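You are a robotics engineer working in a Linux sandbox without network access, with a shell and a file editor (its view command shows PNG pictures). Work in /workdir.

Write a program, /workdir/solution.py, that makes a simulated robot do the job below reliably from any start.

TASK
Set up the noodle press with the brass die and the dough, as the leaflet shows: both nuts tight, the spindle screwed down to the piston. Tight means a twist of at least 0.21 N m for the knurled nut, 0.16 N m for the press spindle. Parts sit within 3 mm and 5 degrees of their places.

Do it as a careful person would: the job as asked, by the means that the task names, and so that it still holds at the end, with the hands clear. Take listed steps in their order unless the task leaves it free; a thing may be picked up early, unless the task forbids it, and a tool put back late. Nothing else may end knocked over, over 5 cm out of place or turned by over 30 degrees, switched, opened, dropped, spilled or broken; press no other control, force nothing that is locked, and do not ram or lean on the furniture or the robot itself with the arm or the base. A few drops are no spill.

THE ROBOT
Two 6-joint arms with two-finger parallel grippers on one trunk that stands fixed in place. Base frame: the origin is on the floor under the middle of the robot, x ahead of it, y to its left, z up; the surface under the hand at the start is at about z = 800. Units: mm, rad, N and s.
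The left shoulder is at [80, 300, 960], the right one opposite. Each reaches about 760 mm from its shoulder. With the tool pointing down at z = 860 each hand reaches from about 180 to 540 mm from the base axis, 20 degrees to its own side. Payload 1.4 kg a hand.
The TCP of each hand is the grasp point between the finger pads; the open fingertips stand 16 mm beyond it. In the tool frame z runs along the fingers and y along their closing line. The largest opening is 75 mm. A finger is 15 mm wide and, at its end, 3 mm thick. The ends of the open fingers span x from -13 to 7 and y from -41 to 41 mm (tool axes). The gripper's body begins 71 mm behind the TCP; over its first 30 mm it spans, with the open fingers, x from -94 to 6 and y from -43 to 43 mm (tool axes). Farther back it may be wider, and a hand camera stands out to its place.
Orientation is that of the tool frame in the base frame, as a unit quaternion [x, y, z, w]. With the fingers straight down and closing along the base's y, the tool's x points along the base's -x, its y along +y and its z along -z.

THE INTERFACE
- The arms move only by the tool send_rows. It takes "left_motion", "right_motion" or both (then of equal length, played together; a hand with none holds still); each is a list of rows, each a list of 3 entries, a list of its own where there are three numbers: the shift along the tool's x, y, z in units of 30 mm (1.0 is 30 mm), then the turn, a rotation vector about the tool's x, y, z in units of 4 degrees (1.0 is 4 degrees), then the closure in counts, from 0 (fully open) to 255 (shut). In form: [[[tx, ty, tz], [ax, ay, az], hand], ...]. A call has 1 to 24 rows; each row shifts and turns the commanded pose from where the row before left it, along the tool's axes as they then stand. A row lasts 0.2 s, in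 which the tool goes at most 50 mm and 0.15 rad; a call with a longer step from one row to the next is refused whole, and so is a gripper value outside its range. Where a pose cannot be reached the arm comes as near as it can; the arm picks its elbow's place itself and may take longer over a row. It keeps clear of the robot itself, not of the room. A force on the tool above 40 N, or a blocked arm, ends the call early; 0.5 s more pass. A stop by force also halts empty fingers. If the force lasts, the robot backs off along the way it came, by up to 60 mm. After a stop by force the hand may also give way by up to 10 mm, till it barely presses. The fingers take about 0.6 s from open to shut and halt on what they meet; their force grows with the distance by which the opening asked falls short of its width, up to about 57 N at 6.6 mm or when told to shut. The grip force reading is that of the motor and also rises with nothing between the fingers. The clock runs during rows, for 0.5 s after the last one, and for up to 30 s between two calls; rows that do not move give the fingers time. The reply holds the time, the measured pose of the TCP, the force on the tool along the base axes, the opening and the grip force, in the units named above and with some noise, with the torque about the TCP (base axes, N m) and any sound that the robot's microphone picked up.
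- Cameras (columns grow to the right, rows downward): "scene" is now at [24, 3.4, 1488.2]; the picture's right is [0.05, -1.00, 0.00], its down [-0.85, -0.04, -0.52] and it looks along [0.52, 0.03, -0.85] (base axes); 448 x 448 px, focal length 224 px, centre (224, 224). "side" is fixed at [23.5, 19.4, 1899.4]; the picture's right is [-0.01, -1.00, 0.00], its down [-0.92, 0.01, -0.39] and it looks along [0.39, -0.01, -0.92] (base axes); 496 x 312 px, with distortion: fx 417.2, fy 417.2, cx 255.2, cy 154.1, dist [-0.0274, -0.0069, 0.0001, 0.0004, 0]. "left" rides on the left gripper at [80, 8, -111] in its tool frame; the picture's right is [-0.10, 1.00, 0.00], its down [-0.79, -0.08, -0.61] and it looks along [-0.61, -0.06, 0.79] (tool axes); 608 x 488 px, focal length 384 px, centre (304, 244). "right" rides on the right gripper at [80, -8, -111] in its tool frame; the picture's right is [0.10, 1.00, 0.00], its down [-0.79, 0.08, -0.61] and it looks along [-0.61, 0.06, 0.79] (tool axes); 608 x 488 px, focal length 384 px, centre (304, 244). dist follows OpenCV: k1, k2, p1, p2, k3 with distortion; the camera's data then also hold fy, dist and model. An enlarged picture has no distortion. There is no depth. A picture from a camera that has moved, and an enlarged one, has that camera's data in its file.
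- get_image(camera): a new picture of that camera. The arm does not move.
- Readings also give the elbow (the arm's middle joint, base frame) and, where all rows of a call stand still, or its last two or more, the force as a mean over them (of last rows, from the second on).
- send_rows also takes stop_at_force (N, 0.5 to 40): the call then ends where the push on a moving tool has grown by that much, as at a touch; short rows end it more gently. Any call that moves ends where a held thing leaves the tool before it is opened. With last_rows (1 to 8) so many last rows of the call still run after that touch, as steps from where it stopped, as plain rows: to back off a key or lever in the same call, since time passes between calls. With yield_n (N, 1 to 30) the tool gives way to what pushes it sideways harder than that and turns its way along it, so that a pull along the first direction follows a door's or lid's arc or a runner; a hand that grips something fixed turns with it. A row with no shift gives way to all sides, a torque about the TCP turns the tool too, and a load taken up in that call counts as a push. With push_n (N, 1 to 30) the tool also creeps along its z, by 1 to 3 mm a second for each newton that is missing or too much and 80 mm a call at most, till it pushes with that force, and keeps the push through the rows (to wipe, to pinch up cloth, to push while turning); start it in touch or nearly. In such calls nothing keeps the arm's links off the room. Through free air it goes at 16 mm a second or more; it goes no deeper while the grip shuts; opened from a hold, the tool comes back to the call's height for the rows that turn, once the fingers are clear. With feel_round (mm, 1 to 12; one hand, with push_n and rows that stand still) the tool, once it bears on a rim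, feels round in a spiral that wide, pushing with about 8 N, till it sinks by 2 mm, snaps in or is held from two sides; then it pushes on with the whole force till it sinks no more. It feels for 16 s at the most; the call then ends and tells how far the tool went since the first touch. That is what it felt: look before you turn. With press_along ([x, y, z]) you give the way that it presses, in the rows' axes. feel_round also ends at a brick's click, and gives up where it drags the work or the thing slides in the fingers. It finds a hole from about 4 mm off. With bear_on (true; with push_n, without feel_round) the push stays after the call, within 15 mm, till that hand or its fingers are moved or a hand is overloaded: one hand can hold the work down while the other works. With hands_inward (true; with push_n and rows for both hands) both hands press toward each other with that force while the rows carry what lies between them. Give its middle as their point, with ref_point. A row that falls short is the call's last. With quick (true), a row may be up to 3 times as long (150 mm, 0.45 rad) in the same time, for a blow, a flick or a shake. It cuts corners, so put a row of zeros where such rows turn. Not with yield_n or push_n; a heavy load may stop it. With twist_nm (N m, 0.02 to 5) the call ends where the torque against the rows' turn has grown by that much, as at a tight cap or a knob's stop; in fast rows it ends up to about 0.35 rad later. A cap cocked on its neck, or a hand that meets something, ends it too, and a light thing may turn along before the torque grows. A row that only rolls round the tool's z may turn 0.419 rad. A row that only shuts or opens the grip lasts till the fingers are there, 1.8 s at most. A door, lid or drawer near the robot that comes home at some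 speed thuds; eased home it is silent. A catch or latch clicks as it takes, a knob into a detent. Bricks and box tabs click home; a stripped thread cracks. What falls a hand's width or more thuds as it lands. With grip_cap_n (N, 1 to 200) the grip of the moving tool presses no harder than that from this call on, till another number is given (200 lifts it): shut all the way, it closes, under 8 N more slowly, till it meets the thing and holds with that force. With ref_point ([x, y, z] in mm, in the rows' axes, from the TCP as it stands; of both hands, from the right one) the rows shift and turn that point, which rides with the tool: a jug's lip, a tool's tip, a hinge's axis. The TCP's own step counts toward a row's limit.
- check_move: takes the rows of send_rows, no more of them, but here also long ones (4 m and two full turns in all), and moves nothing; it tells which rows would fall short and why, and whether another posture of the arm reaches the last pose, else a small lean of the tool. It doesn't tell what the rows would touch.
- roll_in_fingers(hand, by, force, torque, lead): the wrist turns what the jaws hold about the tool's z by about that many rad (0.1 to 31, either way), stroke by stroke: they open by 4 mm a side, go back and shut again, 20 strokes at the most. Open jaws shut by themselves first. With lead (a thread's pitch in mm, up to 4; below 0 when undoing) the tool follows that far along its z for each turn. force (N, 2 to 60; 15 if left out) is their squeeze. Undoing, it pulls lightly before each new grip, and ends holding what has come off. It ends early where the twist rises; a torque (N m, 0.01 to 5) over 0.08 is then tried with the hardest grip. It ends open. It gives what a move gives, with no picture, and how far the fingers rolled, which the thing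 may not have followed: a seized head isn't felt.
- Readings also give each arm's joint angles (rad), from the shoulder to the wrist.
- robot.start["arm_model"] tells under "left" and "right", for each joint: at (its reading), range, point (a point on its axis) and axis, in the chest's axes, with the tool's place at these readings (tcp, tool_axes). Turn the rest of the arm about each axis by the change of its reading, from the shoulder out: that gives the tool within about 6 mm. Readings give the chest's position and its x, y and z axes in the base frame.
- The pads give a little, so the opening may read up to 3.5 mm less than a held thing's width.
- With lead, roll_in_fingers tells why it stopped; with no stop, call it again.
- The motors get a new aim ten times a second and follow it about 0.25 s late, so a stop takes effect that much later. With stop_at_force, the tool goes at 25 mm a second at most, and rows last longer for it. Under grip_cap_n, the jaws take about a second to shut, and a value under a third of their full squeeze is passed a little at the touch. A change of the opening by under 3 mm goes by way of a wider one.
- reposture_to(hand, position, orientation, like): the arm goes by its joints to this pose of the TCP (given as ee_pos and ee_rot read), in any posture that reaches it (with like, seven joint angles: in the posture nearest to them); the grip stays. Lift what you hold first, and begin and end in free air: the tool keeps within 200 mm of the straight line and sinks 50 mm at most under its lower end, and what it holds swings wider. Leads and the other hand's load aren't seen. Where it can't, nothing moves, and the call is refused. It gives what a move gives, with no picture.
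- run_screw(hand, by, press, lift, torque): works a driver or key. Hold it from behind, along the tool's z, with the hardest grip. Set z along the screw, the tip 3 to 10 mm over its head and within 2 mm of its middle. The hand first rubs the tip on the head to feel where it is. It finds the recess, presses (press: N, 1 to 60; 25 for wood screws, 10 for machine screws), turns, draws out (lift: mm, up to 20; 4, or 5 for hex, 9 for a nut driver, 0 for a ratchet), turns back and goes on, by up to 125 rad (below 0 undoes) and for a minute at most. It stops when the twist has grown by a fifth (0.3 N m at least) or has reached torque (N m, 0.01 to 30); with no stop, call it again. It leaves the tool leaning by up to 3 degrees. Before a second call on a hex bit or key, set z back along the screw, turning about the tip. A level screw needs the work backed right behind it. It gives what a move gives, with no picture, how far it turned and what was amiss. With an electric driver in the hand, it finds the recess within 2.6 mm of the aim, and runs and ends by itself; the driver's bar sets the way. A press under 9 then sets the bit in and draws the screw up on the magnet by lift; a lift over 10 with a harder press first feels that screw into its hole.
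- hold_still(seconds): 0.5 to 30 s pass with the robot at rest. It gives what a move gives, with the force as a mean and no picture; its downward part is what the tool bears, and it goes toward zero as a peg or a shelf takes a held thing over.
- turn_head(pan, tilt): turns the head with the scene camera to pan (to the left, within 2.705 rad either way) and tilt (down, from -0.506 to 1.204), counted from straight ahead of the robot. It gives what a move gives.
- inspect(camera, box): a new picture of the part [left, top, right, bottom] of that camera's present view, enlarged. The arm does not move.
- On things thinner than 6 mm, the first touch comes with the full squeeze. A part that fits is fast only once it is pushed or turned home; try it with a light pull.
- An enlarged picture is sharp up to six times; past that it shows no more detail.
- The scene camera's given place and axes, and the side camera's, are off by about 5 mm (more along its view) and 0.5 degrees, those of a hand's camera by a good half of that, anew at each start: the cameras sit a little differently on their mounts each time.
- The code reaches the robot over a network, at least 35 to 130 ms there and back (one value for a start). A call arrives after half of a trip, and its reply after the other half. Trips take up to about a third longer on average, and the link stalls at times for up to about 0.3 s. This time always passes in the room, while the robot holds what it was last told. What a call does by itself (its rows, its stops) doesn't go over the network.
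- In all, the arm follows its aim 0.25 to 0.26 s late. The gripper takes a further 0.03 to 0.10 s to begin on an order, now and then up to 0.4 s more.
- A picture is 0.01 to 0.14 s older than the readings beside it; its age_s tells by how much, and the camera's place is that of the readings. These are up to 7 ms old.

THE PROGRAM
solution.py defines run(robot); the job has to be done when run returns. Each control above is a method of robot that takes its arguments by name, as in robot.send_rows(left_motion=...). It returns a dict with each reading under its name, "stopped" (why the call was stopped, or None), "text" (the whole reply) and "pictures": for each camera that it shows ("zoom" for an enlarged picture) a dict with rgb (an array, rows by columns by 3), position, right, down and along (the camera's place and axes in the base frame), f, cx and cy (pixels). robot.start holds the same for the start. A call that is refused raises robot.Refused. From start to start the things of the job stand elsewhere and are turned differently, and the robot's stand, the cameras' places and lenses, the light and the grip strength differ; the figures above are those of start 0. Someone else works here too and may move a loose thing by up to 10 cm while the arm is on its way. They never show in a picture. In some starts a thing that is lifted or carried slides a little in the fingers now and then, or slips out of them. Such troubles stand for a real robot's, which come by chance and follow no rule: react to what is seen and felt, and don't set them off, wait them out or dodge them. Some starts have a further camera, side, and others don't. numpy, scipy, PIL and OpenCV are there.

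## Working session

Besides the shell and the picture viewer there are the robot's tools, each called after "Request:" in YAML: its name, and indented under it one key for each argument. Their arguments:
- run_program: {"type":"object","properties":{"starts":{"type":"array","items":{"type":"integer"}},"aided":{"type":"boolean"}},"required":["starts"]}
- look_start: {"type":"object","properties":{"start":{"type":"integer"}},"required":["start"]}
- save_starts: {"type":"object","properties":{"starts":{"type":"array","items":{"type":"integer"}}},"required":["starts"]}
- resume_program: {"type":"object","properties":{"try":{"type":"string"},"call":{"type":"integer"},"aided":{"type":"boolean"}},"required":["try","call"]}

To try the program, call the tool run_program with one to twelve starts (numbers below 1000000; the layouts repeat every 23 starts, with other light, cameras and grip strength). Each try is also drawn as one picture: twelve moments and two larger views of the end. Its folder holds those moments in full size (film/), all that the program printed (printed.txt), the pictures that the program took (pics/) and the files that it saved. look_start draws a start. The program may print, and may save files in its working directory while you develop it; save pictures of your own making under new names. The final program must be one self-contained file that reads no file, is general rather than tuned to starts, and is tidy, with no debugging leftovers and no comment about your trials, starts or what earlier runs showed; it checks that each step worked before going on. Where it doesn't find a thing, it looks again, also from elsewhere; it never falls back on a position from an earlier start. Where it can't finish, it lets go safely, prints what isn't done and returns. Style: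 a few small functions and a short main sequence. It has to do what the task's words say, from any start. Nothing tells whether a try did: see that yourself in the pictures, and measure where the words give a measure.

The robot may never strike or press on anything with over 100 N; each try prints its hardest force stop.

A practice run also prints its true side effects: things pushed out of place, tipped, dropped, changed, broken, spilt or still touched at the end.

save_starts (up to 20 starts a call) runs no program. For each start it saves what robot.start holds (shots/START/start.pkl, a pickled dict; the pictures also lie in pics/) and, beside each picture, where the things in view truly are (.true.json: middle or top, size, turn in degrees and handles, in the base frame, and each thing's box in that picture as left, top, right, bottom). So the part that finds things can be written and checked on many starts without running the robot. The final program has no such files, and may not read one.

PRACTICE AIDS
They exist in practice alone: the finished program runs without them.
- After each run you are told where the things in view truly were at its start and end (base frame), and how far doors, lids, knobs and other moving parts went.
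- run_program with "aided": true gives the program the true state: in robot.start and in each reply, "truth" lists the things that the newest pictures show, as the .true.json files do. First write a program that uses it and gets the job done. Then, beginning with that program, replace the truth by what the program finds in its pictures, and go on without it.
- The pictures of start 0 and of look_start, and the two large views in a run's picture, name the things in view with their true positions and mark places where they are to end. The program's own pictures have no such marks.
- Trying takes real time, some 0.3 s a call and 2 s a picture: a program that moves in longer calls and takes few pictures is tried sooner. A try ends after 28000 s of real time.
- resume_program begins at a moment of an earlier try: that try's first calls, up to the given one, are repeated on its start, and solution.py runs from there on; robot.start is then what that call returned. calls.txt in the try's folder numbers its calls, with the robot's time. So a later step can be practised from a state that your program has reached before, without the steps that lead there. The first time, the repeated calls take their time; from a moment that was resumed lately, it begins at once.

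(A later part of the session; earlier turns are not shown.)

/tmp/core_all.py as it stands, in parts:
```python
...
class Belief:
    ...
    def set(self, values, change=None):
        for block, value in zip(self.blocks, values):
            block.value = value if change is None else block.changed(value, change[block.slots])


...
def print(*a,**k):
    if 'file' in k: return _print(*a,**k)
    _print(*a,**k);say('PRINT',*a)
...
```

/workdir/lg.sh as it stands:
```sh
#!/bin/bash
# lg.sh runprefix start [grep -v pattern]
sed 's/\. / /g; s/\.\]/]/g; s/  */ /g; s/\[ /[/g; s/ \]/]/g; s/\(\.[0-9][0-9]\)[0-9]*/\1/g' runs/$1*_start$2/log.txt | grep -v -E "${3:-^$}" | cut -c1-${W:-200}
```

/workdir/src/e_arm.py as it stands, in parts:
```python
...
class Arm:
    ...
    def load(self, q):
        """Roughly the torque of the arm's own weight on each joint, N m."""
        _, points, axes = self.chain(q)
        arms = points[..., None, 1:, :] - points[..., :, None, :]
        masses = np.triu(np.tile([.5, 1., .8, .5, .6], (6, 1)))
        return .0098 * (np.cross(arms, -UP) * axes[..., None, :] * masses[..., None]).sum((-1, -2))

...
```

```bash
cd /workdir; awk '$1>=270 && $1<=356' runs/024_start69/joints.txt | python3 -c "
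import sys,numpy as np
np.set_printoptions(precision=3,suppress=True,linewidth=200)
for l in sys.stdin:
    v=np.array(l.split(),float);print(int(v[0]),v[8:14],'aim-q',((v[2:8]-v[8:14])*1000).round().astype(int),'F',v[14:17].round().astype(int))
"; ls runs/024_start69 | grep -v '^f[0-9]' | head -40
```

```text
271 [-0.297 -0.669  1.806  1.421  0.67  -1.611] aim-q [ 16   1 -23  17   6  27] F [ 0 -1  0]
272 [-0.267  0.587  1.368  1.082  1.061 -1.477] aim-q [  6   0   4 -18   6  23] F [-2  1  0]
274 [-0.203  0.7    1.377  0.976  1.06  -1.672] aim-q [ 23   2  36 -22 -23   1] F [0 0 1]
276 [-0.209  0.699  1.359  1.04   1.025 -1.672] aim-q [18 -6 20 10  3 15] F [-2  0  0]
277 [-0.209  0.728  1.349  1.037  1.011 -1.672] aim-q [14 -3 15  4  2 14] F [-3  1  1]
278 [-0.212  0.727  1.332  1.065  1.004 -1.672] aim-q [16 -6 26  8  7 14] F [-2  0  0]
280 [-0.215  0.801  1.317  1.066  1.004 -1.672] aim-q [ 15   4  33  -4 -13  15] F [-4  2  2]
281 [-0.215  0.81   1.3    1.08   1.004 -1.672] aim-q [ 13   7  32 -15 -11  14] F [-3  2  2]
282 [-0.216  0.813  1.294  1.085  1.004 -1.672] aim-q [ 13  13  21 -13 -11  14] F [-5  2  3]
283 [-0.215  0.819  1.283  1.095  1.004 -1.672] aim-q [ 13  13  26 -18 -12  14] F [-4  2  3]
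284 [-0.216  0.826  1.272  1.102  1.004 -1.672] aim-q [ 13  15  26 -20 -11  14] F [-5  2  3]
285 [-0.216  0.831  1.264  1.109  1.004 -1.672] aim-q [ 13  17  23 -22 -11  14] F [-5  2  4]
287 [-0.217  0.835  1.251  1.119  1.004 -1.67 ] aim-q [ 14  -9  30   6 -13  13] F [-2  1  0]
288 [-0.218  0.835  1.237  1.134  1.004 -1.67 ] aim-q [14 -4 29  8  1 14] F [-4  2  0]
289 [-0.22   0.864  1.204  1.145  0.997 -1.67 ] aim-q [15 -2 48 13  4 14] F [-1  2  3]
290 [-0.224  0.867  1.176  1.185  0.995 -1.67 ] aim-q [ 16 -10  43   9   1  14] F [-2  1  0]
291 [-0.229  0.895  1.151  1.216  0.986 -1.67 ] aim-q [18 -1 41  6  1 14] F [-3  1  1]
292 [-0.233  0.906  1.133  1.234  0.974 -1.67 ] aim-q [16  4 33 12  0 14] F [-2  2  1]
293 [-0.235  0.918  1.112  1.255  0.967 -1.67 ] aim-q [16  2 35  9 -2 14] F [-4  2  1]
294 [-0.24   0.928  1.098  1.266  0.956 -1.67 ] aim-q [17  5 29 18  1 14] F [-4  1  1]
295 [-0.24   0.942  1.076  1.287  0.946 -1.67 ] aim-q [14  2 37 14  2 13] F [-3  1  1]
296 [-0.241  0.961  1.042  1.31   0.944 -1.67 ] aim-q [ 14   5  49 -30 -12  14] F [-4  1  3]
297 [-0.242  0.981  1.007  1.335  0.942 -1.67 ] aim-q [ 13   5  50 -39 -12  14] F [-5  2  3]
298 [-0.243  0.981  1.002  1.353  0.937 -1.67 ] aim-q [ 14   5  55 -57  -7  14] F [-4  2  4]
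299 [-0.241  0.929  0.964  1.364  0.935 -1.67 ] aim-q [ 12 -67  54 -26 -12  14] F [ 3 -1  0]
300 [-0.302 -0.669  1.854  1.404  0.67  -1.597] aim-q [  9  -7 -19  16 -38  12] F [ 0 -2  1]
311 [-0.301 -0.669  1.858  1.403  0.665 -1.597] aim-q [  8  -6 -23  17 -34  12] F [ 0 -1  1]
312 [-0.425  0.651  1.365  1.114  0.824 -1.677] aim-q [ 15  -8  28 -31   2   4] F [-3  2 -1]
314 [-0.316  0.709  1.459  0.88   0.738 -1.621] aim-q [ 29   0  46 -38 -33  30] F [-1  0  0]
316 [-0.322  0.708  1.454  0.916  0.709 -1.621] aim-q [ 20 -14  22   0   2  14] F [-2  1  0]
317 [-0.323  0.721  1.446  0.92   0.696 -1.621] aim-q [16  1 24  3  2 14] F [-3  1  0]
318 [-0.322  0.721  1.423  0.936  0.696 -1.623] aim-q [ 14 -12  38  -3 -14  15] F [-1  1  1]
319 [-0.323  0.742  1.407  0.951  0.696 -1.623] aim-q [ 15  -2  31   5 -15  13] F [-2  2  0]
320 [-0.323  0.74   1.388  0.974  0.696 -1.621] aim-q [ 15 -12  34   1 -15  12] F [-2  2  0]
321 [-0.323  0.771  1.369  0.995  0.697 -1.621] aim-q [ 15 -11  35  -1 -15  13] F [-2  2  0]
322 [-0.323  0.77   1.347  1.016  0.696 -1.621] aim-q [ 15 -14  36  -2 -15  13] F [-3  2  0]
323 [-0.323  0.787  1.334  1.03   0.698 -1.621] aim-q [ 16  -4  29   5 -17  13] F [-3  2  0]
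324 [-0.323  0.787  1.299  1.065  0.691 -1.62 ] aim-q [ 15 -15  50 -13   3  12] F [-3  2  0]
326 [-0.323  0.785  1.27   1.081  0.703 -1.62 ] aim-q [ 14 -16  47  -1   1  14] F [-2  1  0]
327 [-0.322  0.808  1.243  1.114  0.703 -1.618] aim-q [ 14  -9  41  -2 -15  12] F [-4  2 -1]
328 [-0.324  0.83   1.207  1.147  0.703 -1.62 ] aim-q [ 17 -14  51  -9 -15  15] F [-2  2 -1]
329 [-0.324  0.853  1.166  1.187  0.704 -1.618] aim-q [ 15 -15  56 -14 -15  12] F [-4  2  0]
330 [-0.324  0.855  1.131  1.201  0.705 -1.616] aim-q [ 15   7  50  11 -16  11] F [0 1 1]
331 [-0.324  0.886  1.11   1.241  0.705 -1.616] aim-q [ 15  -1  36   9 -15  13] F [-3  2  0]
332 [-0.323  0.897  1.096  1.262  0.705 -1.614] aim-q [ 14   0  29  10 -15  11] F [-4  2  0]
333 [-0.324  0.907  1.068  1.28   0.705 -1.614] aim-q [ 16  -2  43   6 -15  13] F [-2  2  0]
334 [-0.325  0.932  1.032  1.32   0.705 -1.614] aim-q [ 16 -12  51  -9 -15  13] F [-4  2 -1]
336 [-0.325  0.932  1.013  1.327  0.705 -1.614] aim-q [ 15 -16  37   6 -15  15] F [-1  1 -1]
337 [-0.325  0.947  0.99   1.348  0.707 -1.613] aim-q [ 15  -3  37   7 -17  12] F [-3  2 -1]
338 [-0.326  0.976  0.935  1.401  0.703 -1.613] aim-q [ 16 -17  70 -25   0  13] F [-5  2  0]
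339 [-0.326  1.006  0.877  1.427  0.702 -1.613] aim-q [ 15 -15  74 -10 -14  13] F [-2  1  0]
340 [-0.326  1.032  0.845  1.44   0.703 -1.611] aim-q [ 15  -7  47  26 -16  12] F [-2  2  0]
341 [-0.326  1.064  0.777  1.431  0.702 -1.611] aim-q [ 15 -18  83  71  -2  13] F [-3  2  0]
342 [-0.327  1.083  0.75   1.425  0.7   -1.611] aim-q [ 15  -5  41 101 -13  13] F [-5  3 -1]
343 [-0.326  1.09   0.713  1.422  0.7   -1.611] aim-q [ 15   0  52 104 -15  13] F [-1  2  0]
344 [-0.325  1.105  0.673  1.411  0.7   -1.607] aim-q [ 14   2  55 115 -15   9] F [-3  2  0]
346 [-0.325  1.123  0.634  1.404  0.695 -1.606] aim-q [ 14 -13  58 122  -1  13] F [0 0 0]
347 [-0.325  1.122  0.6    1.395  0.693 -1.604] aim-q [ 15   7  49 131 -13  11] F [-1  1  1]
348 [-0.325  1.155  0.55   1.376  0.693 -1.6  ] aim-q [ 15  -8  64 150 -15   9] F [ 0  1 -1]
349 [-0.325  1.189  0.492  1.346  0.691 -1.593] aim-q [ 15 -21  73 164 -13   7] F [-3  2  0]
350 [-0.325  1.234  0.522  1.275  0.698 -1.593] aim-q [ 15 -38 -15 206  -2  10] F [-20  10  -4]
352 [-0.319  1.284  0.487  1.312  0.695 -1.593] aim-q [ 10 -34  25   8 -15   8] F [ 4 -2  0]
353 [-0.312  1.272  0.497  1.315  0.693 -1.593] aim-q [  9  16  -1  13 -14  10] F [-3  0  1]
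354 [-0.309  1.278  0.486  1.317  0.693 -1.592] aim-q [  9  12  17  12 -15   8] F [-4  1  1]
355 [-0.309  1.281  0.487  1.286  0.679 -1.59 ] aim-q [ 9 10 15 43 -1  7] F [-11   4   2]
356 [-0.306  1.23   0.443  1.32   0.675 -1.59 ] aim-q [ 10 -54  53 -19 -11  10] F [ 4 -1  0]
calls.txt
ck_barrel_93.pkl
ck_die_41.pkl
ck_die_6.pkl
ck_dough_133.pkl
ck_nut_516.pkl
ck_piston_170.pkl
ck_second_nut_695.pkl
ck_spindle_895.pkl
ck_spindle_924.pkl
ck_yoke_259.pkl
ck_yoke_300.pkl
ck_yoke_357.pkl
ck_yoke_452.pkl
film
film.png
joints.txt
log.txt
mosaic.pkl
mosaic0.jpg
mosaic1.jpg
mosaic10.jpg
mosaic11.jpg
mosaic12.jpg
mosaic2.jpg
mosaic3.jpg
mosaic4.jpg
mosaic5.jpg
mosaic6.jpg
mosaic7.jpg
mosaic8.jpg
mosaic9.jpg
pics
printed.txt
solution.py
```

```bash
cd /workdir; awk '$2==-1 && ($1<=275 || ($1>356 && $1<452))' runs/024_start69/joints.txt | python3 -c "
import sys,numpy as np
np.set_printoptions(precision=2,suppress=True,linewidth=200)
for l in sys.stdin:
    v=np.array(l.split(),float);print(int(v[0]),v[8:14],((v[2:8]-v[8:14])*1000).round().astype(int))
" | sed 's/  */ /g' | awk 'NR<=16 || NR%3==0' | head -70; head -c 1500 runs/024_start69/calls.txt
```

```text
6 [-0. 0.05 1.5 1.15 1.57 -0. ] [ 5 -24 -12 13 -14 18]
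8 [-0.51 -0.5 1.91 1.24 0.81 -1.63] [ -9 -11 11 -19 -22 -18]
19 [-0.36 -0.58 1.89 1.42 0.59 -1.57] [ 15 -6 -28 21 -17 20]
41 [-0.31 -0.48 1.85 1.37 0.6 -1.8 ] [ 10 7 -42 5 -37 -7]
182 [0.79 0. 1.41 1.26 1.68 0.2 ] [ 22 30 -75 15 10 29]
184 [0.79 0. 1.4 1.26 1.68 0.2 ] [ 21 30 -71 16 8 28]
185 [1.05 0.18 1.96 0.49 1.53 0.01] [ 32 10 -18 0 -23 10]
187 [1.08 0.41 1.84 0.29 1.54 0.04] [ 30 12 -44 -9 14 31]
189 [1.07 0.41 1.85 0.26 1.5 0.03] [ 18 -1 -20 40 19 15]
190 [1.06 0.41 1.85 0.26 1.48 0.03] [ 21 1 -16 40 24 14]
191 [1.06 0.41 1.85 0.25 1.47 0.03] [ 20 1 -20 48 19 12]
192 [1.06 0.41 1.85 0.25 1.46 0.03] [ 16 1 -16 46 17 11]
194 [1.05 0.47 1.86 0.25 1.45 0.03] [ 17 12 -16 19 2 12]
196 [1.05 0.47 1.86 0.25 1.46 0.03] [ 17 11 -16 19 1 12]
197 [1.05 0.47 1.86 0.25 1.45 0.03] [ 17 10 -16 19 2 12]
198 [1.05 0.45 1.81 0.35 1.45 0.03] [ 17 -43 -49 38 -3 13]
203 [0.69 0.59 0.91 1.09 1.49 0.05] [ 25 29 -71 47 8 29]
208 [0.68 0.55 1.02 0.99 1.43 0.05] [ 16 2 -47 78 15 12]
211 [0.68 0.5 1.11 0.94 1.42 0.05] [ 16 23 -33 51 15 12]
214 [0.68 0.48 1.15 0.9 1.43 0.05] [ 15 16 -24 39 8 14]
219 [0.68 0.45 1.2 0.84 1.43 0.04] [ 14 35 -38 58 12 12]
222 [0.68 0.44 1.23 0.81 1.44 0.04] [ 14 32 -35 66 17 10]
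225 [0.68 0.41 1.28 0.77 1.43 0.04] [ 15 6 -19 53 -1 12]
230 [0.68 0.41 1.29 0.74 1.43 0.04] [ 15 4 -14 66 27 13]
233 [0.68 0.41 1.29 0.74 1.43 0.04] [ 15 3 -13 63 30 12]
236 [0.68 0.41 1.29 0.73 1.42 0.03] [ 13 4 -16 75 4 12]
241 [0.68 0.42 1.3 0.75 1.44 0.03] [ 15 13 -24 47 17 12]
244 [0.68 0.38 1.34 0.71 1.43 0.03] [ 16 26 -34 63 12 14]
247 [0.67 0.37 1.36 0.68 1.41 0.02] [ 15 -1 -25 70 17 16]
254 [0.67 0.4 1.37 0.69 1.41 0.02] [ 16 18 -16 15 -3 13]
260 [-0.3 -0.67 1.81 1.42 0.67 -1.61] [ 18 1 -23 19 5 30]
274 [-0.2 0.7 1.38 0.98 1.06 -1.67] [ 23 2 36 -22 -23 1]
369 [-0.23 0.31 1.78 0.69 1.12 -0.88] [ 5 23 -20 -27 20 10]
374 [-0.15 0.51 1.72 0.49 1.18 -0.85] [ 7 -8 10 17 21 9]
379 [-0.15 0.55 1.73 0.48 1.19 -0.85] [ 8 22 8 0 0 9]
382 [-0.15 0.56 1.73 0.48 1.19 -0.85] [ 8 26 10 -2 -2 9]
386 [-0.15 0.54 1.7 0.58 1.19 -0.85] [ 7 -54 -27 12 1 7]
394 [0.75 0.8 0.52 1.36 1.76 0.59] [ 7 -5 30 34 21 13]
397 [0.75 0.79 0.57 1.32 1.76 0.61] [ 6 -14 2 85 12 -20]
400 [0.75 0.76 0.63 1.34 1.75 0.57] [ 4 -6 -26 30 6 1]
405 [0.72 0.78 0.55 1.36 1.68 0.49] [ 5 -5 23 5 18 13]
408 [0.71 0.86 0.47 1.32 1.64 0.48] [ 11 -54 77 85 6 3]
411 [0.71 0.81 0.5 1.34 1.64 0.48] [ 5 -11 59 97 24 15]
416 [0.71 0.79 0.54 1.37 1.65 0.48] [ 9 -9 30 49 3 -1]
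419 [0.72 0.81 0.48 1.32 1.65 0.48] [ 5 -5 68 112 5 -2]
422 [0.72 0.8 0.54 1.36 1.65 0.49] [ 2 -9 24 65 21 -5]
427 [0.71 0.81 0.56 1.32 1.63 0.5 ] [ 7 -26 22 83 32 -12]
430 [0.71 0.79 0.58 1.32 1.63 0.47] [ 6 -10 27 71 36 28]
433 [0.71 0.78 0.58 1.31 1.64 0.48] [ 5 -18 37 64 32 3]
438 [0.7 0.8 0.52 1.35 1.65 0.49] [ 4 1 37 10 13 7]
441 [0.71 0.8 0.52 1.35 1.66 0.49] [ 1 -1 39 5 -3 4]
446 [0.62 0.19 2.15 0.37 1.75 0.6 ] [ -2 5 -25 -29 22 10]
450 [0.62 0.26 2.13 0.43 1.74 0.57] [ 2 9 -3 2 10 1]
1 2.5 s turn_head
2 2.6 s get_image
3 3.4 s reposture_to
4 5.7 s send_rows
5 6.5 s reposture_to
6 8.7 s send_rows
7 12.5 s send_rows
8 16.4 s send_rows
9 16.5 s inspect
10 16.6 s inspect
11 16.7 s inspect
12 16.8 s inspect
13 16.9 s inspect
14 17.0 s inspect
15 17.1 s inspect
16 17.3 s inspect
17 17.4 s get_image
18 30.7 s get_image
19 62.5 s send_rows
20 62.6 s get_image
21 67.3 s send_rows
22 67.4 s get_image
23 69.6 s send_rows
24 72.8 s send_rows
25 72.9 s get_image
26 76.2 s send_rows
27 76.3 s get_image
28 78.6 s send_rows
29 78.7 s get_image
30 81.0 s send_rows
31 81.2 s get_image
32 83.4 s send_rows
33 84.5 s send_rows
34 86.5 s send_rows
35 86.6 s get_image
36 91.9 s send_rows
37 92.7 s reposture_to
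38 93.7 s send_rows
39 95.9 s send_rows
40 99.0 s send_rows
41 101.0 s send_rows
42 101.3 s inspect
43 101.4 s inspect
44 101.5 s inspect
45 101.5 s inspect
46 101.6 s inspect
47 101.7 s inspect
48 101.8 s inspect
49 101.9 s inspect
50 102.6 s get_image
51 111.6 s get_image
52 113.5 s send_rows
53 117.5 s send_rows
54 117.7 s get_image
55 120.9 s send_rows
56 121.0 s get_image
57 123.3 s send_rows
58 123.4 s get_image
59 125.8 s send_rows
60 125.9 s get_image
61 128.2 s send_rows
62 129.2 s send_rows
63 131.3 s send_rows
64 131.3 s get_image
65 138.6 s send_rows
66 138.7 s get_image
67 140.3 s inspect
68 144.1 s send_rows
69 144.1 s get_image
70 146.2 s inspect
71 149.2 s send_rows
72 151.0 s send_rows
73 152.8 s send_rows
74 152.9 s get_image
75 155.0 s inspect
76 157.9 
```

```bash
cd /workdir; python3 -c "
import pickle,glob,numpy as np
f=sorted(glob.glob('shots/*/start.pkl'))[0]
s=pickle.load(open(f,'rb'));m=s['arm_model']['right']
print(np.round(m['range'],3));print(np.round(m['point'],1));print(np.round(m['axis'],3));print(m['at'])
"; W=170 ./lg.sh 024 69 | awk '{n=substr($2,2)+0} n>=170 && n<=275' | grep -v fit; ls dev
```

```text
[[-2.583  3.019]
 [-1.536  2.059]
 [ 0.     0.   ]
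 [ 0.035  3.054]
 [-1.536  1.536]
 [ 0.035  3.107]
 [-2.059  2.059]]
[[  60.  -300.   -40.9]
 [  80.  -300.     0. ]
 [  80.  -300.     0. ]
 [ 198.  -300.2  236.2]
 [ 439.9 -300.6  164.9]
 [ 480.7 -300.7   91.6]
 [ 441.9 -301.4   55.6]]
[[ 0.     0.     1.   ]
 [ 0.002  1.     0.   ]
 [ 0.     0.     0.   ]
 [ 0.002  1.     0.   ]
 [ 0.002  1.     0.   ]
 [-1.     0.002 -0.018]
 [ 0.018 -0.02  -1.   ]]
[-0.00175, 0.46321, 0.0, 1.63433, 1.02608, 1.59104, -0.01239]
 294 #170 PLACE dough True [-0.1 -0 88] tilt 0.0
 294 #170 DONE dough [-0.1 -0 88] tilt 0.0
 294 #170 CHECKPOINT piston_170
 298 #180 SURVEY 4s unknown []
 298 #180 PLAN piston 0.97 right 28 
 314 #184 grip 46 -> 46.0 0.0 F [-0.6 -0.8 -0.5]
 329 #192 line_up 4 7.4 -> 1.7
 333 #194 lower 1 [-0.1 1.5 -0.6]
 336 #196 grip 20 -> 23.9 0.0 F [-0.4 -0.2 1.4]
 337 #197 grip 0 -> 15.2 26.9 F [-1.1 -0.6 4]
 378 #214 line_up 9 8.6 -> 4.3
 402 #225 line_up 9 7.6 -> 1.4
 423 #236 line_up 9 1.9 -> 4.9
 445 #247 line_up 9 4.8 -> 2.5
 445 #249 HOVER [-2.1 3.1 170.3] tilt 8.7
 452 #250 rise -6.3 did -8.6 [-0.7 0.1 0.3]
 457 #253 rise -8.6 did -10.5 [-0.5 0.4 -0.1]
 458 #254 grip 28 -> 27.9 0.0 F [-2.1 0.6 1.6]
 464 #259 PLACE piston True [-1.5 -0.7 136.2] tilt 0.6
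 464 #259 DONE piston [-1.5 -0.7 136.2] tilt 0.6
 464 #259 CHECKPOINT yoke_259
 470 #269 SURVEY 4s unknown []
 470 #269 PLAN yoke 0.95 right 28 
 477 #271 grip 56 -> 56.0 0.1 F [-0.4 -0.8 0.4]
base0.py
c1.py
c2.py
c3.py
c4.py
c5.py
c6.py
c7.py
c8.py
c9.py
d1.py
d10.py
d2.py
d3.py
d4.py
d5.py
d6.py
d7.py
d8.py
d9.py
e1.py
e2.py
e3.py
e4.py
e5.py
e6.py
ed.py
j1.py
j2.py
j3.py
kin0.py
lib.py
m1.py
m10.py
m2.py
m3.py
m4.py
m5.py
m6.py
m7.py
m8.py
m9.py
p1.py
p2.py
p3.py
p4.py
p5.py
sim.py
t1.py
t2.py
t3.py
t4.py
t5.py
tail.py
vis0.py
```

```bash
cd /workdir; cat > dev/j4.py <<'EOF'
import sys,glob,numpy as np,pickle
np.set_printoptions(precision=1,suppress=True,linewidth=200)
for d in sorted(glob.glob('/workdir/runs/024_*')):
    J=np.loadtxt(d+'/joints.txt');calls=[l.split() for l in open(d+'/calls.txt')]
    rep=[int(c[0]) for c in calls if c[-1]=='reposture_to']
    print(d[-7:],'repost',rep)
    for side in (1,-1):
        A=J[J[:,1]==side];e=(A[:,2:8]-A[:,8:14])*1000
        seg=np.searchsorted([r for r in rep if r<6 or (J[np.searchsorted(J[:,0],r,side='right')-1,1]==side)],A[:,0],side='right')
        for s in sorted(set(seg)):
            m=seg==s
            if m.sum()>25: print('   ',side,int(A[m][0,0]),m.sum(),'med',np.median(e[m],0).round().astype(int),'sd',e[m].std(0).round().astype(int))
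EOF
python3 dev/j4.py | head -90
```

```text
start69 repost [3, 5, 37, 352, 571, 683, 693, 747, 872, 893, 921, 1019, 1157, 1165]
    1 38 83 med [-1  0 -5  7 -1 -1] sd [ 7 20 11 16 11 12]
    1 572 72 med [ -1  25 -22  22  -1  -1] sd [ 5 12 12 11 16 22]
    1 694 49 med [ 3 -1 -8  4  2  1] sd [ 7 26 16 16 12  9]
    1 1020 76 med [  3  20 -16  23   1   3] sd [ 6 12 10 14 19 20]
    -1 6 121 med [ 15   1 -12  17   0  13] sd [ 4 17 37 43 16  6]
    -1 352 129 med [ 5 -9 11  5 10  3] sd [ 5 20 24 37 14  9]
    -1 748 79 med [-3 22 -7 11  2 -9] sd [11 10 11 12 17 12]
start72 repost [3, 5, 303, 413, 428, 485, 589, 606, 699, 838, 848]
    1 7 88 med [-1  1 -2 -1  2  0] sd [ 5 17 13 15 14 11]
    -1 6 50 med [ 1 -1 -6  6  2  0] sd [ 4 18 13 13 14  9]
    -1 304 68 med [  0  25 -29  26  -1  -1] sd [ 5 12 10  8 22 20]
    -1 429 28 med [-1 -5 -9 19 15 -2] sd [ 4 21 10 12 13 10]
    -1 486 66 med [ -2  27 -18  15  -3  -4] sd [ 5 10  8  7 24 19]
    -1 607 43 med [ 4 17  3 10 13  1] sd [ 5 21 12 13 15 12]
    -1 700 73 med [  0  21 -17  16  -5  -1] sd [ 5 11  8  9 21 19]
start73 repost [3, 5, 485, 595, 615, 664, 681, 714, 805, 818, 884, 1021, 1035]
    1 7 140 med [  2   0 -10  12   8   1] sd [ 6 21 13 16 12  9]
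    1 486 68 med [  1  29 -24  20   7  15] sd [10 12 12 12 22 12]
    -1 6 140 med [  2  -4 -11   3   6  -1] sd [ 5 21 13 16 12  7]
    -1 681 31 med [  5 -31  16 -24  24  25] sd [ 3 15 12 14 12 11]
    -1 715 59 med [ -5  27 -28  28 -10  -3] sd [ 4  6  8  7 16 23]
    -1 819 31 med [ 3  1 -2 14 10  3] sd [ 4 26 16 15 10  8]
    -1 885 72 med [  1  29 -30  30  -1  -1] sd [ 6 13 11 13 19 18]
start74 repost [3, 5, 262, 370, 479, 588, 600, 651, 894, 911, 958, 1101, 1109]
    1 7 124 med [-3 -1  1 -6  3 -6] sd [ 7 22 22 18 15 12]
    1 370 56 med [-1  0 -7 -3  1  0] sd [ 6 20 11 14 13  8]
    1 480 69 med [  0  27 -21  18   0   1] sd [ 7 12  7  9 24 19]
    -1 6 58 med [-1 11 -2  4  2 -2] sd [ 4 22 11 18 11 10]
    -1 652 159 med [-1 17  3 -3 -3 -1] sd [ 4 26 16 21 20 13]
    -1 959 75 med [  1  29 -29  34  -1   0] sd [ 4 16 13 17 18 20]
start75 repost [3, 5, 310, 420, 437, 480, 592, 606, 696, 847, 859]
    1 7 130 med [-2 17 -9 20  0 -2] sd [ 7 16 12 18 16 18]
    -1 6 70 med [ 0  2 -9  6  2  0] sd [ 6 18 14 16 14  9]
    -1 311 69 med [ -1  25 -26  21   1  -1] sd [ 7 12  9  9 18 18]
    -1 481 44 med [ 6 13  3  9  8  1] sd [ 4 21 15 11 11 11]
    -1 697 80 med [  2  24 -29  24   1  -1] sd [ 5 14 12 11 19 16]
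start76 repost [3, 5, 335, 591, 607, 655, 764, 774, 829, 967, 983, 1023, 1033, 1072, 1101, 1111]
    1 7 45 med [ 0 13 -9  2  1  2] sd [ 4 22 18 19 16  9]
    -1 6 109 med [ 0  3 -3 -5 -2  2] sd [ 4 21 15 16 14  9]
    -1 336 164 med [  1  35 -36  28  -1  -1] sd [ 3 12 13 11 22 18]
    -1 656 69 med [ -1  22 -27  31   1   0] sd [ 6  9 11 12 20 21]
    -1 830 72 med [  1  21 -20  26   3   0] sd [ 5 15 13 18 21 17]
start78 repost [3, 5, 306, 414, 430, 474, 601, 619, 664, 813, 824]
    -1 6 103 med [ 0 13  0 -3  0 -1] sd [ 7 22 13 18 13 11]
    -1 307 68 med [  0  23 -25  26  -1  -1] sd [ 7 10  9  9 17 20]
    -1 475 80 med [  0  25 -24  28   0   0] sd [ 8 11 11 11 18 19]
    -1 665 81 med [ -1  20 -20  26   0  -2] sd [ 7 14 11 14 18 19]
start79 repost [3, 5, 331, 449, 460, 506, 639, 655, 681, 763, 831, 946, 956]
    1 7 100 med [ -2  16 -12   5   4   3] sd [ 5 21 14 15 14  8]
    1 332 74 med [ -1  30 -24  25   2  -1] sd [ 7 17 13 15 21 18]
    1 461 39 med [  3   7  15  -7   6 -25] sd [ 6 30 56 50 18 21]
    1 831 61 med [ -1  37 -38  36  11  -6] sd [ 6 18 20 15 23 14]
    -1 6 75 med [ 3 -5 -5 -9  0 -1] sd [ 7 15 12 18 11 11]
    -1 507 86 med [ 2 22 -7 23 -2 -1] sd [10 19 12 15 14 15]
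    -1 683 44 med [ 5 -3 -3 12 -2  1] sd [ 4 17 12 16 10  9]
start80 repost [3, 5, 282, 398, 412, 452, 561, 580, 636, 787, 803]
    1 7 62 med [-2 -1 -3  0  3 -1] sd [ 4 19 12 15 12 10]
    1 283 75 med [ -2  25 -26  27   1  -1] sd [ 6 14 13 15 17 23]
    -1 6 73 med [ 0 15 -7 -1  0  1] sd [ 4 19 13 15 11  9]
    -1 453 68 med [  1  23 -18  20   0  -2] sd [ 6 11  7  8 17 19]
    -1 581 26 med [ 3 -2  4  3  2 -1] sd [ 6 25 11 16 11 12]
    -1 637 79 med [ -1  22 -17  23   1   0] sd [ 5 13  9 10 16 18]
start82 repost [3, 5, 362, 475, 488, 537, 647, 661, 714, 853, 866]
    1 7 109 med [ -2  22 -18  23   0   0] sd [ 8 14 12 17 19 16]
    -1 6 135 med [-3 -2  3 -1  2 -8] sd [ 6 18 10 17 14 14]
    -1 538 68 med [  0  21 -17  18  -5  -3] sd [ 6 10  8  8 17 20]
    -1 715 74 med [ -1  25 -30  29   0  -3] sd [ 5 12 10 11 18 20]
start88 repost [3, 5, 317, 421, 434, 477, 585, 601, 795, 928, 942]
    1 7 94 med [-1 11 -9  7  2 -2] sd [ 5 20 12 14 12 11]
    -1 6 42 med [ 2  5 -4 -1  3  3] sd [ 5 22 14 13 15  9]
    -1 318 66 med [ -1  27 -22  21   3   0] sd [ 6 11  8  9 24 16]
    -1 478 67 med [ -2  23 -28  24   3  -1] sd [ 5  9 10  9 22 17]
    -1 602 109 med [ 5 12  4 16 16 -1] sd [ 5 17 13 14 13 10]
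    -1 796 71 med [ -1  20 -23  28  -1  -1] sd [ 7  9  7 10 22 18]
start89 repost [3, 5, 380, 487, 502, 572, 877, 888, 1033, 1185, 1193]
    1 7 104 med [-2 13 -4  1  3 -1] sd [ 5 21 12 17 11  8]
    1 573 203 med [ -2  28 -17  23  -3   0] sd [ 9 13 14 14 17 19]
    1 889 83 med [ -3  25 -22  28  -1  -1] sd [11 15 11 14 14 20]
    -1 6 100 med [ 1 -3 -3 -1  3  1] sd [ 5 17 12 19 13 10]
    -1 381 68 med [ -1  33 -36  35  -2   1] sd [ 4 15 13 13 22 24]
    -1 503 83 med [ 3  7 -2 -2  2  4] sd [ 5 22 15 15 15 10]
```

```bash
cd /workdir; cat > dev/jj.sh <<'EOF'
#!/bin/bash
# jj.sh run start side from to
awk -v s=$3 -v a=$4 -v b=$5 '$2==s && $1>=a && $1<=b' /workdir/runs/$1_start$2/joints.txt | python3 -c "
import sys,numpy as np
np.set_printoptions(precision=2,suppress=True,linewidth=200)
for l in sys.stdin:
    v=np.array(l.split(),float);print(int(v[0]),v[8:14],((v[2:8]-v[8:14])*1000).round().astype(int),v[14:17].round().astype(int))
" | sed 's/  */ /g'
EOF
chmod +x dev/jj.sh; dev/jj.sh 024 79 1 456 832 | head -50;  W=150 ./lg.sh 024 79 | awk '{n=substr($2,2)+0} n>=656 && n<=840' | grep -v " fit "
```

```text
456 [0.68 0.65 1.1 0.76 2.52 0.87] [ -2 -35 10 -23 -38 -33] [ 3 -3 0]
457 [0.68 0.62 1.15 0.71 2.51 0.84] [-10 -36 8 -19 -41 -34] [ 3 -4 0]
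458 [0.67 0.6 1.19 0.66 2.49 0.8 ] [ -7 -35 4 -14 -45 -35] [ 1 -2 1]
459 [0.67 0.59 1.22 0.62 2.47 0.77] [-11 -39 14 -26 -46 -42] [ 2 -4 0]
461 [0.67 0.59 1.22 0.63 2.48 0.77] [-2 -3 -7 -1 -2 -5] [ 0 -1 0]
462 [0.67 0.52 1.22 0.62 2.48 0.77] [ -2 -30 -8 0 2 -3] [ 2 -1 0]
463 [-0.42 -0.54 1.75 1.31 0.68 -1.75] [ -9 -12 15 26 -18 -15] [2 0 2]
658 [-0.5 -0.33 1.69 1.45 0.61 -1.52] [ -8 7 -20 30 -20 9] [ 0 -2 -2]
669 [-0.43 -0.53 1.75 1.32 0.68 -1.76] [ 17 -17 16 -24 23 -6] [0 1 1]
682 [-0.5 -0.33 1.69 1.48 0.6 -1.52] [ -4 -1 -14 4 -10 11] [-1 -2 -1]
771 [-0.51 -0.32 1.67 1.49 0.59 -1.52] [ 3 -11 7 -7 1 7] [-1 0 -1]
772 [ 0.42 0.38 1.34 0.21 1.05 -0.18] [ 16 20 -14 -15 31 -20] [-2 2 -2]
776 [ 0.42 0.44 1.33 0.21 1.05 -0.17] [ 4 28 -4 3 7 -19] [-1 0 0]
777 [ 0.42 0.45 1.33 0.21 1.05 -0.17] [ 4 25 -2 -1 6 -15] [-2 1 0]
778 [ 0.42 0.45 1.33 0.21 1.05 -0.16] [ 4 26 -2 -1 5 -16] [-2 0 0]
782 [ 0.42 0.45 1.33 0.21 1.05 -0.16] [ 3 23 -1 1 4 -16] [-3 1 0]
783 [ 0.33 0.69 0.9 0.62 0.65 -0.52] [ -2 46 -63 71 -15 -72] [-5 1 -2]
784 [ 0.33 0.69 0.9 0.62 0.65 -0.52] [ -3 47 -62 71 -17 -74] [2 0 0]
785 [0.76 0.6 1.04 0.52 2.4 0.49] [ 9 21 13 -25 36 -20] [-3 4 -1]
789 [0.76 0.62 1.01 0.54 2.4 0.5 ] [ 3 17 23 -28 7 -22] [-3 4 -2]
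790 [0.76 0.62 1. 0.56 2.41 0.5 ] [ 4 12 34 -46 -2 -25] [-3 4 0]
791 [ 0.33 0.69 0.9 0.64 0.64 -0.55] [ 0 40 -40 34 -15 -41] [-6 4 -1]
792 [ 0.33 0.69 0.9 0.64 0.64 -0.55] [ -1 40 -39 33 -14 -41] [0 0 2]
793 [0.78 0.72 0.83 0.71 2.51 0.62] [ 12 2 49 -48 38 -24] [-3 4 -2]
797 [0.78 0.72 0.82 0.71 2.52 0.62] [ 11 1 52 -53 31 -25] [-1 2 1]
798 [ 0.33 0.68 0.92 0.61 0.64 -0.53] [ 0 36 -49 62 -15 -66] [-5 0 1]
799 [ 0.33 0.69 0.91 0.61 0.63 -0.54] [ 0 34 -41 58 0 -50] [-4 1 -2]
800 [0.75 0.56 1.12 0.45 2.37 0.46] [ 9 21 17 -27 35 -23] [-2 5 -2]
804 [0.75 0.57 1.1 0.47 2.37 0.47] [ 4 16 30 -34 9 -25] [-2 1 0]
805 [0.75 0.57 1.1 0.47 2.37 0.47] [ 3 15 30 -35 9 -27] [-3 2 1]
806 [ 0.33 0.67 0.95 0.59 0.65 -0.52] [ 1 51 -62 64 -19 -69] [-4 1 0]
807 [ 0.33 0.67 0.95 0.6 0.65 -0.52] [ 0 51 -61 62 -21 -71] [ 1 -1 0]
808 [0.78 0.71 0.85 0.7 2.5 0.62] [ 11 -2 63 -64 45 -29] [-3 4 -2]
812 [0.77 0.73 0.78 0.76 2.5 0.63] [ 4 -6 77 -70 11 -32] [-3 4 -3]
813 [0.77 0.75 0.74 0.79 2.5 0.64] [ 2 1 55 -46 11 -20] [-4 5 -2]
814 [0.77 0.76 0.73 0.8 2.5 0.64] [ 3 -5 69 -58 12 -25] [-3 5 -3]
815 [0.77 0.74 0.61 0.87 2.5 0.66] [ 4 -86 131 -90 11 -29] [ 3 -3 2]
816 [-0.42 -0.53 1.75 1.31 0.68 -1.75] [-12 -28 33 6 -16 -26] [1 0 2]
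821 [-0.42 -0.53 1.75 1.31 0.68 -1.75] [-10 -27 30 5 -14 -26] [ 1 -1 1]
823 [0.78 0.73 0.68 0.84 2.56 0.7 ] [ 13 -15 102 -114 37 -37] [-1 2 0]
827 [0.78 0.81 0.59 0.91 2.56 0.72] [ 4 -4 97 -86 11 -34] [0 0 2]
828 [0.78 0.86 0.51 0.97 2.56 0.73] [ 2 -17 104 -76 11 -29] [0 0 1]
829 [0.78 0.96 0.33 1.08 2.56 0.75] [ 2 -69 194 -119 11 -29] [-1 2 0]
831 [0.78 0.96 0.32 1.08 2.56 0.74] [ 0 -15 17 -17 11 -12] [-1 -1 0]
832 [0.78 0.96 0.32 1.08 2.56 0.74] [ 0 -15 17 -17 11 -10] [0 0 0]
 1269 #656 grip 48.5 -> 48.5 0.0 F [-1.1 -0.7 0.2]
 1270 #657 DONE second nut [-0.4 0.1 182] tilt 0.0
 1270 #657 CHECKPOINT spindle_657
 1276 #668 SURVEY 2s unknown []
 1276 #668 PLAN spindle 0.61 right 60 
 1285 #671 grip 75 -> 74.4 0.0 F [1.3 0.2 0.9]
 1295 #676 lower 1 [0.1 0 2.2]
 1297 #678 grip 60 -> 59.6 0.1 F [-1.8 -1.1 0.8]
 1298 #679 grip 0 -> 55.4 55.0 F [-2.1 -0.4 1.3]
 1301 #680 STOP stopped in row 9 (right hand): the held thing left the tool; the comma
 1302 #681 PRINT trouble: the spindle slipped out
 1305 #683 grip 30.0 -> 29.9 0.1 F [-0.3 -0.1 -0.9]
 1311 #685 CHECKPOINT spindle_685
 1311 #694 SURVEY 6s spindle 69 [602 -194] unknown []
 1311 #694 PLAN spindle 0.30 right 60 
 1322 #696 grip 75 -> 74.8 0.0 F [0.4 0.7 0.9]
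 1332 #701 line_up 1 1.9 -> 0.9
 1335 #703 lower 1 [-0.1 0 0]
 1336 #705 grip 60 -> 59.6 0.0 F [-1.4 0.2 1]
 1338 #706 grip 0 -> 55.2 55.5 F [-1.3 -0.8 1.5]
 1370 #724 line_up 8 2.6 -> 0.7
 1392 #736 line_up 9 2.4 -> 1.5
 1414 #748 line_up 9 3.1 -> 1.2
 1421 #753 line_up 2 1.8 -> 0.2
 1421 #756 HOVER [0.1 -0.5 199.4] tilt 1.0
 1427 #757 rise -15.1 did -10.1 [-1 0.3 -0.3]
 1431 #758 swing 10 did -29 M 0.07 
 1433 #759 rise 20.0 did 1.7 [3.2 0.8 -4.3]
 1441 #764 grip 75 -> 75.0 0.1 F [0.6 0.3 -0.2]
 1441 #764 level 189.46
 1443 #768 STROKES left [68 10 -80]
 1458 #771 grip 75 -> 74.5 0.1 F [-1.4 -0.5 -1.2]
 1473 #778 lower 3 [0.3 -0.8 2.3]
 1483 #782 grip 0 -> 15.6 55.1 F [-2.9 1.3 -0.5]
 1485 #783 swing 4 did -23 M 0.08 
 1486 #784 grip 75 -> 75.1 0.1 F [1.8 -0.3 0.1]
 1486 #784 level 190.04
 1498 #789 lower 1 [-2.8 -4 1]
 1499 #790 grip 0 -> 56.2 54.5 F [-3.2 3.7 0.2]
 1504 #791 swing 14 did -89 M 0.03 
 1506 #792 grip 75 -> 75.0 0.0 F [0.1 -0.2 1.5]
 1506 #792 level 188.34
 1510 #796 lower 0 [-0.2 -0.6 1.8]
 1517 #797 grip 0 -> 15.1 54.9 F [-0.8 2.4 1]
 1521 #798 swing 14 did -95 M 0.09 
 1522 #799 grip 75 -> 75.1 0.1 F [-4.2 0.7 -1.9]
 1522 #799 level 187.70
 1534 #804 lower 1 [-2.4 0.5 2.8]
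 1536 #805 grip 0 -> 55.8 55.3 F [-2.7 2.5 1]
 1541 #806 swing 14 did -86 M 0.08 
 1542 #807 grip 75 -> 74.5 0.0 F [0.7 -0.6 0.5]
 1542 #807 level 185.82
 1555 #813 PRINT trouble: something is in the way of the left hand
 1556 #814 grip 75 -> 74.5 0.0 F [-2.9 4.6 -2.6]
 1563 #816 CHECKPOINT spindle_816
 1563 #819 PLACE spindle True [0.8 -1 186.2] tilt 0.3
 1563 #819 STROKES left [68 10 -80]
 1574 #821 grip 75 -> 74.5 0.1 F [0.8 -1.4 1]
 1594 #831 PRINT trouble: something is in the way of the left hand
 1595 #832 grip 75 -> 74.5 0.1 F [0.3 0.2 -0.5]
 1602 #834 CHECKPOINT spindle_834
 1602 #837 PLACE spindle True [0.6 -0.8 186.1] tilt 0.3
 1602 #837 STROKES left [68 10 -80]
 1614 #839 grip 75 -> 74.5 0.2 F [2.1 -0.7 1.2]
```

```bash
cd /workdir; show(){ W=150 ./lg.sh 024 $1 | awk -v a=$3 -v b=$4 '{n=substr($2,2)+0} n>=a && n<=b'; dev/jj.sh 024 $1 $2 $3 $4; echo; }; show 74 1 350 372; show 76 -1 336 350; show 82 -1 186 204
```

```text
 697 #353 SURVEY 3s unknown []
 697 #353 PLAN yoke 0.61 left 41 
 697 #354 fit 117 r f383 stand+ q 0.62 own 0.69 z 1.6 [0.4 0.1 0.1] [0.4 0 0.1]
 709 #355 grip 56 -> 56.1 0.0 F [0.2 1.4 -0.6]
 715 #357 fit 118 l f383 yoke q 0.51 own 0.51 z 2.6 [-3.2 2.6 2.2]
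 718 #359 fit 119 l f383 yoke q 0.51 own 0.51 z 2.6 [-1.9 2.2 1.7]
 722 #361 line_up 2 6.4 -> 0.7
 722 #362 fit 120 l f383 yoke q 0.53 own 0.53 z 3.5 [2.6 -1.2 -2.2]
 725 #363 line_up 1 3.5 -> 1.3
 725 #364 fit 121 l f383 yoke q 0.56 own 0.56 z 1.3 [0.1 0.7 0.7]
 730 #366 PRINT trouble: something is in the way of the left hand
 731 #367 grip 75 -> 74.9 0.1 F [-4.3 4.7 -0.1]
 742 #371 CHECKPOINT yoke_371
355 [-0.52 -0.59 1.96 1.32 0.49 -1.75] [ -3 0 -1 -3 -15 -10] [ 0 1 -1]
356 [ 0.96 0.93 0.84 0.83 1.1 -0.68] [ 0 18 -10 -10 18 12] [-2 2 0]
358 [ 1. 1.09 0.76 0.62 1.07 -0.58] [ 7 14 8 -44 -22 18] [-3 4 0]
360 [ 0.99 1.09 0.76 0.61 1.03 -0.58] [ 0 3 -9 -2 24 -3] [0 0 0]
361 [ 0.99 1.09 0.76 0.61 1.02 -0.58] [-3 19 -4 -8 20 -4] [-1 1 1]
363 [ 0.99 1.09 0.76 0.61 1.04 -0.58] [-1 2 -8 14 22 -4] [-1 0 0]
365 [ 0.99 1.13 0.76 0.61 1.04 -0.58] [ -2 35 -16 3 3 -4] [-1 2 1]
366 [ 0.99 1.14 0.76 0.61 1.04 -0.58] [-4 35 -7 0 -1 -4] [ 0 -1 0]
367 [ 0.99 1.15 0.77 0.61 1.04 -0.58] [ -3 25 -10 1 -1 -5] [-4 5 0]
368 [ 0.99 1.1 0.76 0.61 1.04 -0.58] [ -2 -40 -1 -6 -1 -4] [ 2 -3 -1]
370 [-0.23 -1.27 2.26 1.11 0.66 -1.48] [ 3 1 -7 -8 0 3] [1 1 0]
371 [-0.51 -0.55 1.97 1.29 0.5 -1.75] [ -9 6 -26 24 -21 -12] [ 0 -2 -1]

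 583 #336 grip 48.5 -> 48.6 0.1 F [-0.9 0.4 -0.4]
 583 #336 level 187.70
 584 #338 fit 110 r f383 nut+ q 0.43 own 0.41 z 1.3 [0.1 0.2 -0] [0.3 -0.4 -0.2]
 584 #339 fit 111 l f2311 nut+ q 0.65 own 0.57 z 1.1 [0 -0.3 -0.1] [-0 -0.1 -0.1]
 584 #339 STROKES right [46 50 0]
 590 #340 grip 48.5 -> 48.6 0.1 F [1.4 0.2 -0.9]
 593 #342 fit 112 r f383 nut+ q 0.50 own 0.48 z 1.8 [-1 -1.5 -0.7] [-0.4 -1.2 -1.1]
 593 #343 fit 113 l f2333 nut+ q 0.64 own 0.56 z 0.8 [0 -0 -0] [0.1 -0.1 -0.1]
 600 #345 line_up 2 2.1 -> 0.6
 600 #346 fit 114 r f383 nut+ q 0.52 own 0.51 z 2.6 [0.6 0.4 0.1] [0.7 0.4 0.1]
 600 #347 fit 115 l f2309 nut+ q 0.66 own 0.59 z 0.6 [0 0 0] [0.1 0 0]
 606 #349 PRINT trouble: something is in the way of the right hand
 607 #350 grip 75 -> 75.3 0.0 F [-3.6 -1.6 -1]
336 [0.37 0.64 1.03 0.71 1.66 0.18] [ -2 -10 -4 -7 -3 1] [-1 0 0]
337 [0.37 0.58 1.04 0.71 1.66 0.18] [ -3 -27 -12 -2 -1 -4] [1 0 0]
340 [0.37 0.58 1.03 0.7 1.66 0.18] [ -2 -26 -10 -1 -1 -4] [ 1 0 -1]
341 [ 0.24 0.7 0.82 0.89 1.11 -0.39] [ -5 29 -29 31 -21 -16] [-4 -1 -3]
344 [ 0.25 0.69 0.83 0.88 1.11 -0.39] [ -3 3 -17 36 -3 -3] [0 0 0]
345 [ 0.25 0.69 0.83 0.9 1.11 -0.39] [ -2 1 -10 23 18 -2] [-3 0 -2]
348 [ 0.25 0.74 0.82 0.9 1.11 -0.39] [-1 32 -9 -4 -2 -2] [-1 -1 0]
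349 [ 0.25 0.75 0.82 0.9 1.11 -0.39] [ -2 34 -13 -1 -1 -2] [-3 0 0]
350 [ 0.25 0.76 0.81 0.9 1.11 -0.39] [-2 24 -9 -2 -1 -2] [-4 -2 -1]

 353 #192 SURVEY 5s unknown []
 353 #192 PLAN piston 0.98 right 20 
 353 #193 fit 58 l f383 stand+ q 0.52 own 0.62 z 1.7 [1.8 -2 -1.8] [1.6 -1.9 -1.7]
 361 #194 grip 46 -> 45.3 0.0 F [-0.8 0.4 -1.8]
 365 #196 fit 59 r f383 piston q 0.52 own 0.52 z 0.7 [0.8 0.6 0.6]
 369 #198 fit 60 r f383 piston q 0.49 own 0.49 z 1.1 [-1 -0.8 0.3]
 373 #200 line_up 2 6.7 -> 0.6
 373 #201 fit 61 r f383 piston q 0.49 own 0.49 z 1.1 [0.8 -0.6 -0.1]
 376 #203 PRINT trouble: something is in the way of the right hand
 378 #204 grip 75 -> 74.8 0.1 F [-1.5 -1.1 0.9]
194 [-0.35 -0.46 1.9 1.45 0.62 -1.41] [ 0 6 -15 26 14 0] [-1 0 -2]
195 [ 0.39 0.97 0.57 1.45 1.5 -0.28] [ 5 11 41 -36 19 14] [0 0 0]
197 [ 0.37 0.81 1.2 0.82 1.51 -0.12] [ -7 -44 2 -32 18 17] [ 1 1 -1]
199 [ 0.37 0.82 1.19 0.81 1.5 -0.12] [ -4 -10 4 8 17 -8] [-1 0 -1]
200 [ 0.37 0.81 1.2 0.8 1.49 -0.12] [ -4 -8 1 20 0 -10] [0 0 0]
202 [ 0.37 0.83 1.19 0.8 1.49 -0.12] [ -4 26 3 -5 -4 -10] [-2 0 0]
203 [ 0.37 0.83 1.19 0.8 1.49 -0.12] [ -3 31 1 -3 -2 -10] [-1 0 1]
204 [ 0.37 0.84 1.19 0.8 1.49 -0.12] [ -3 28 2 -4 -1 -10] [-2 -1 1]
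```

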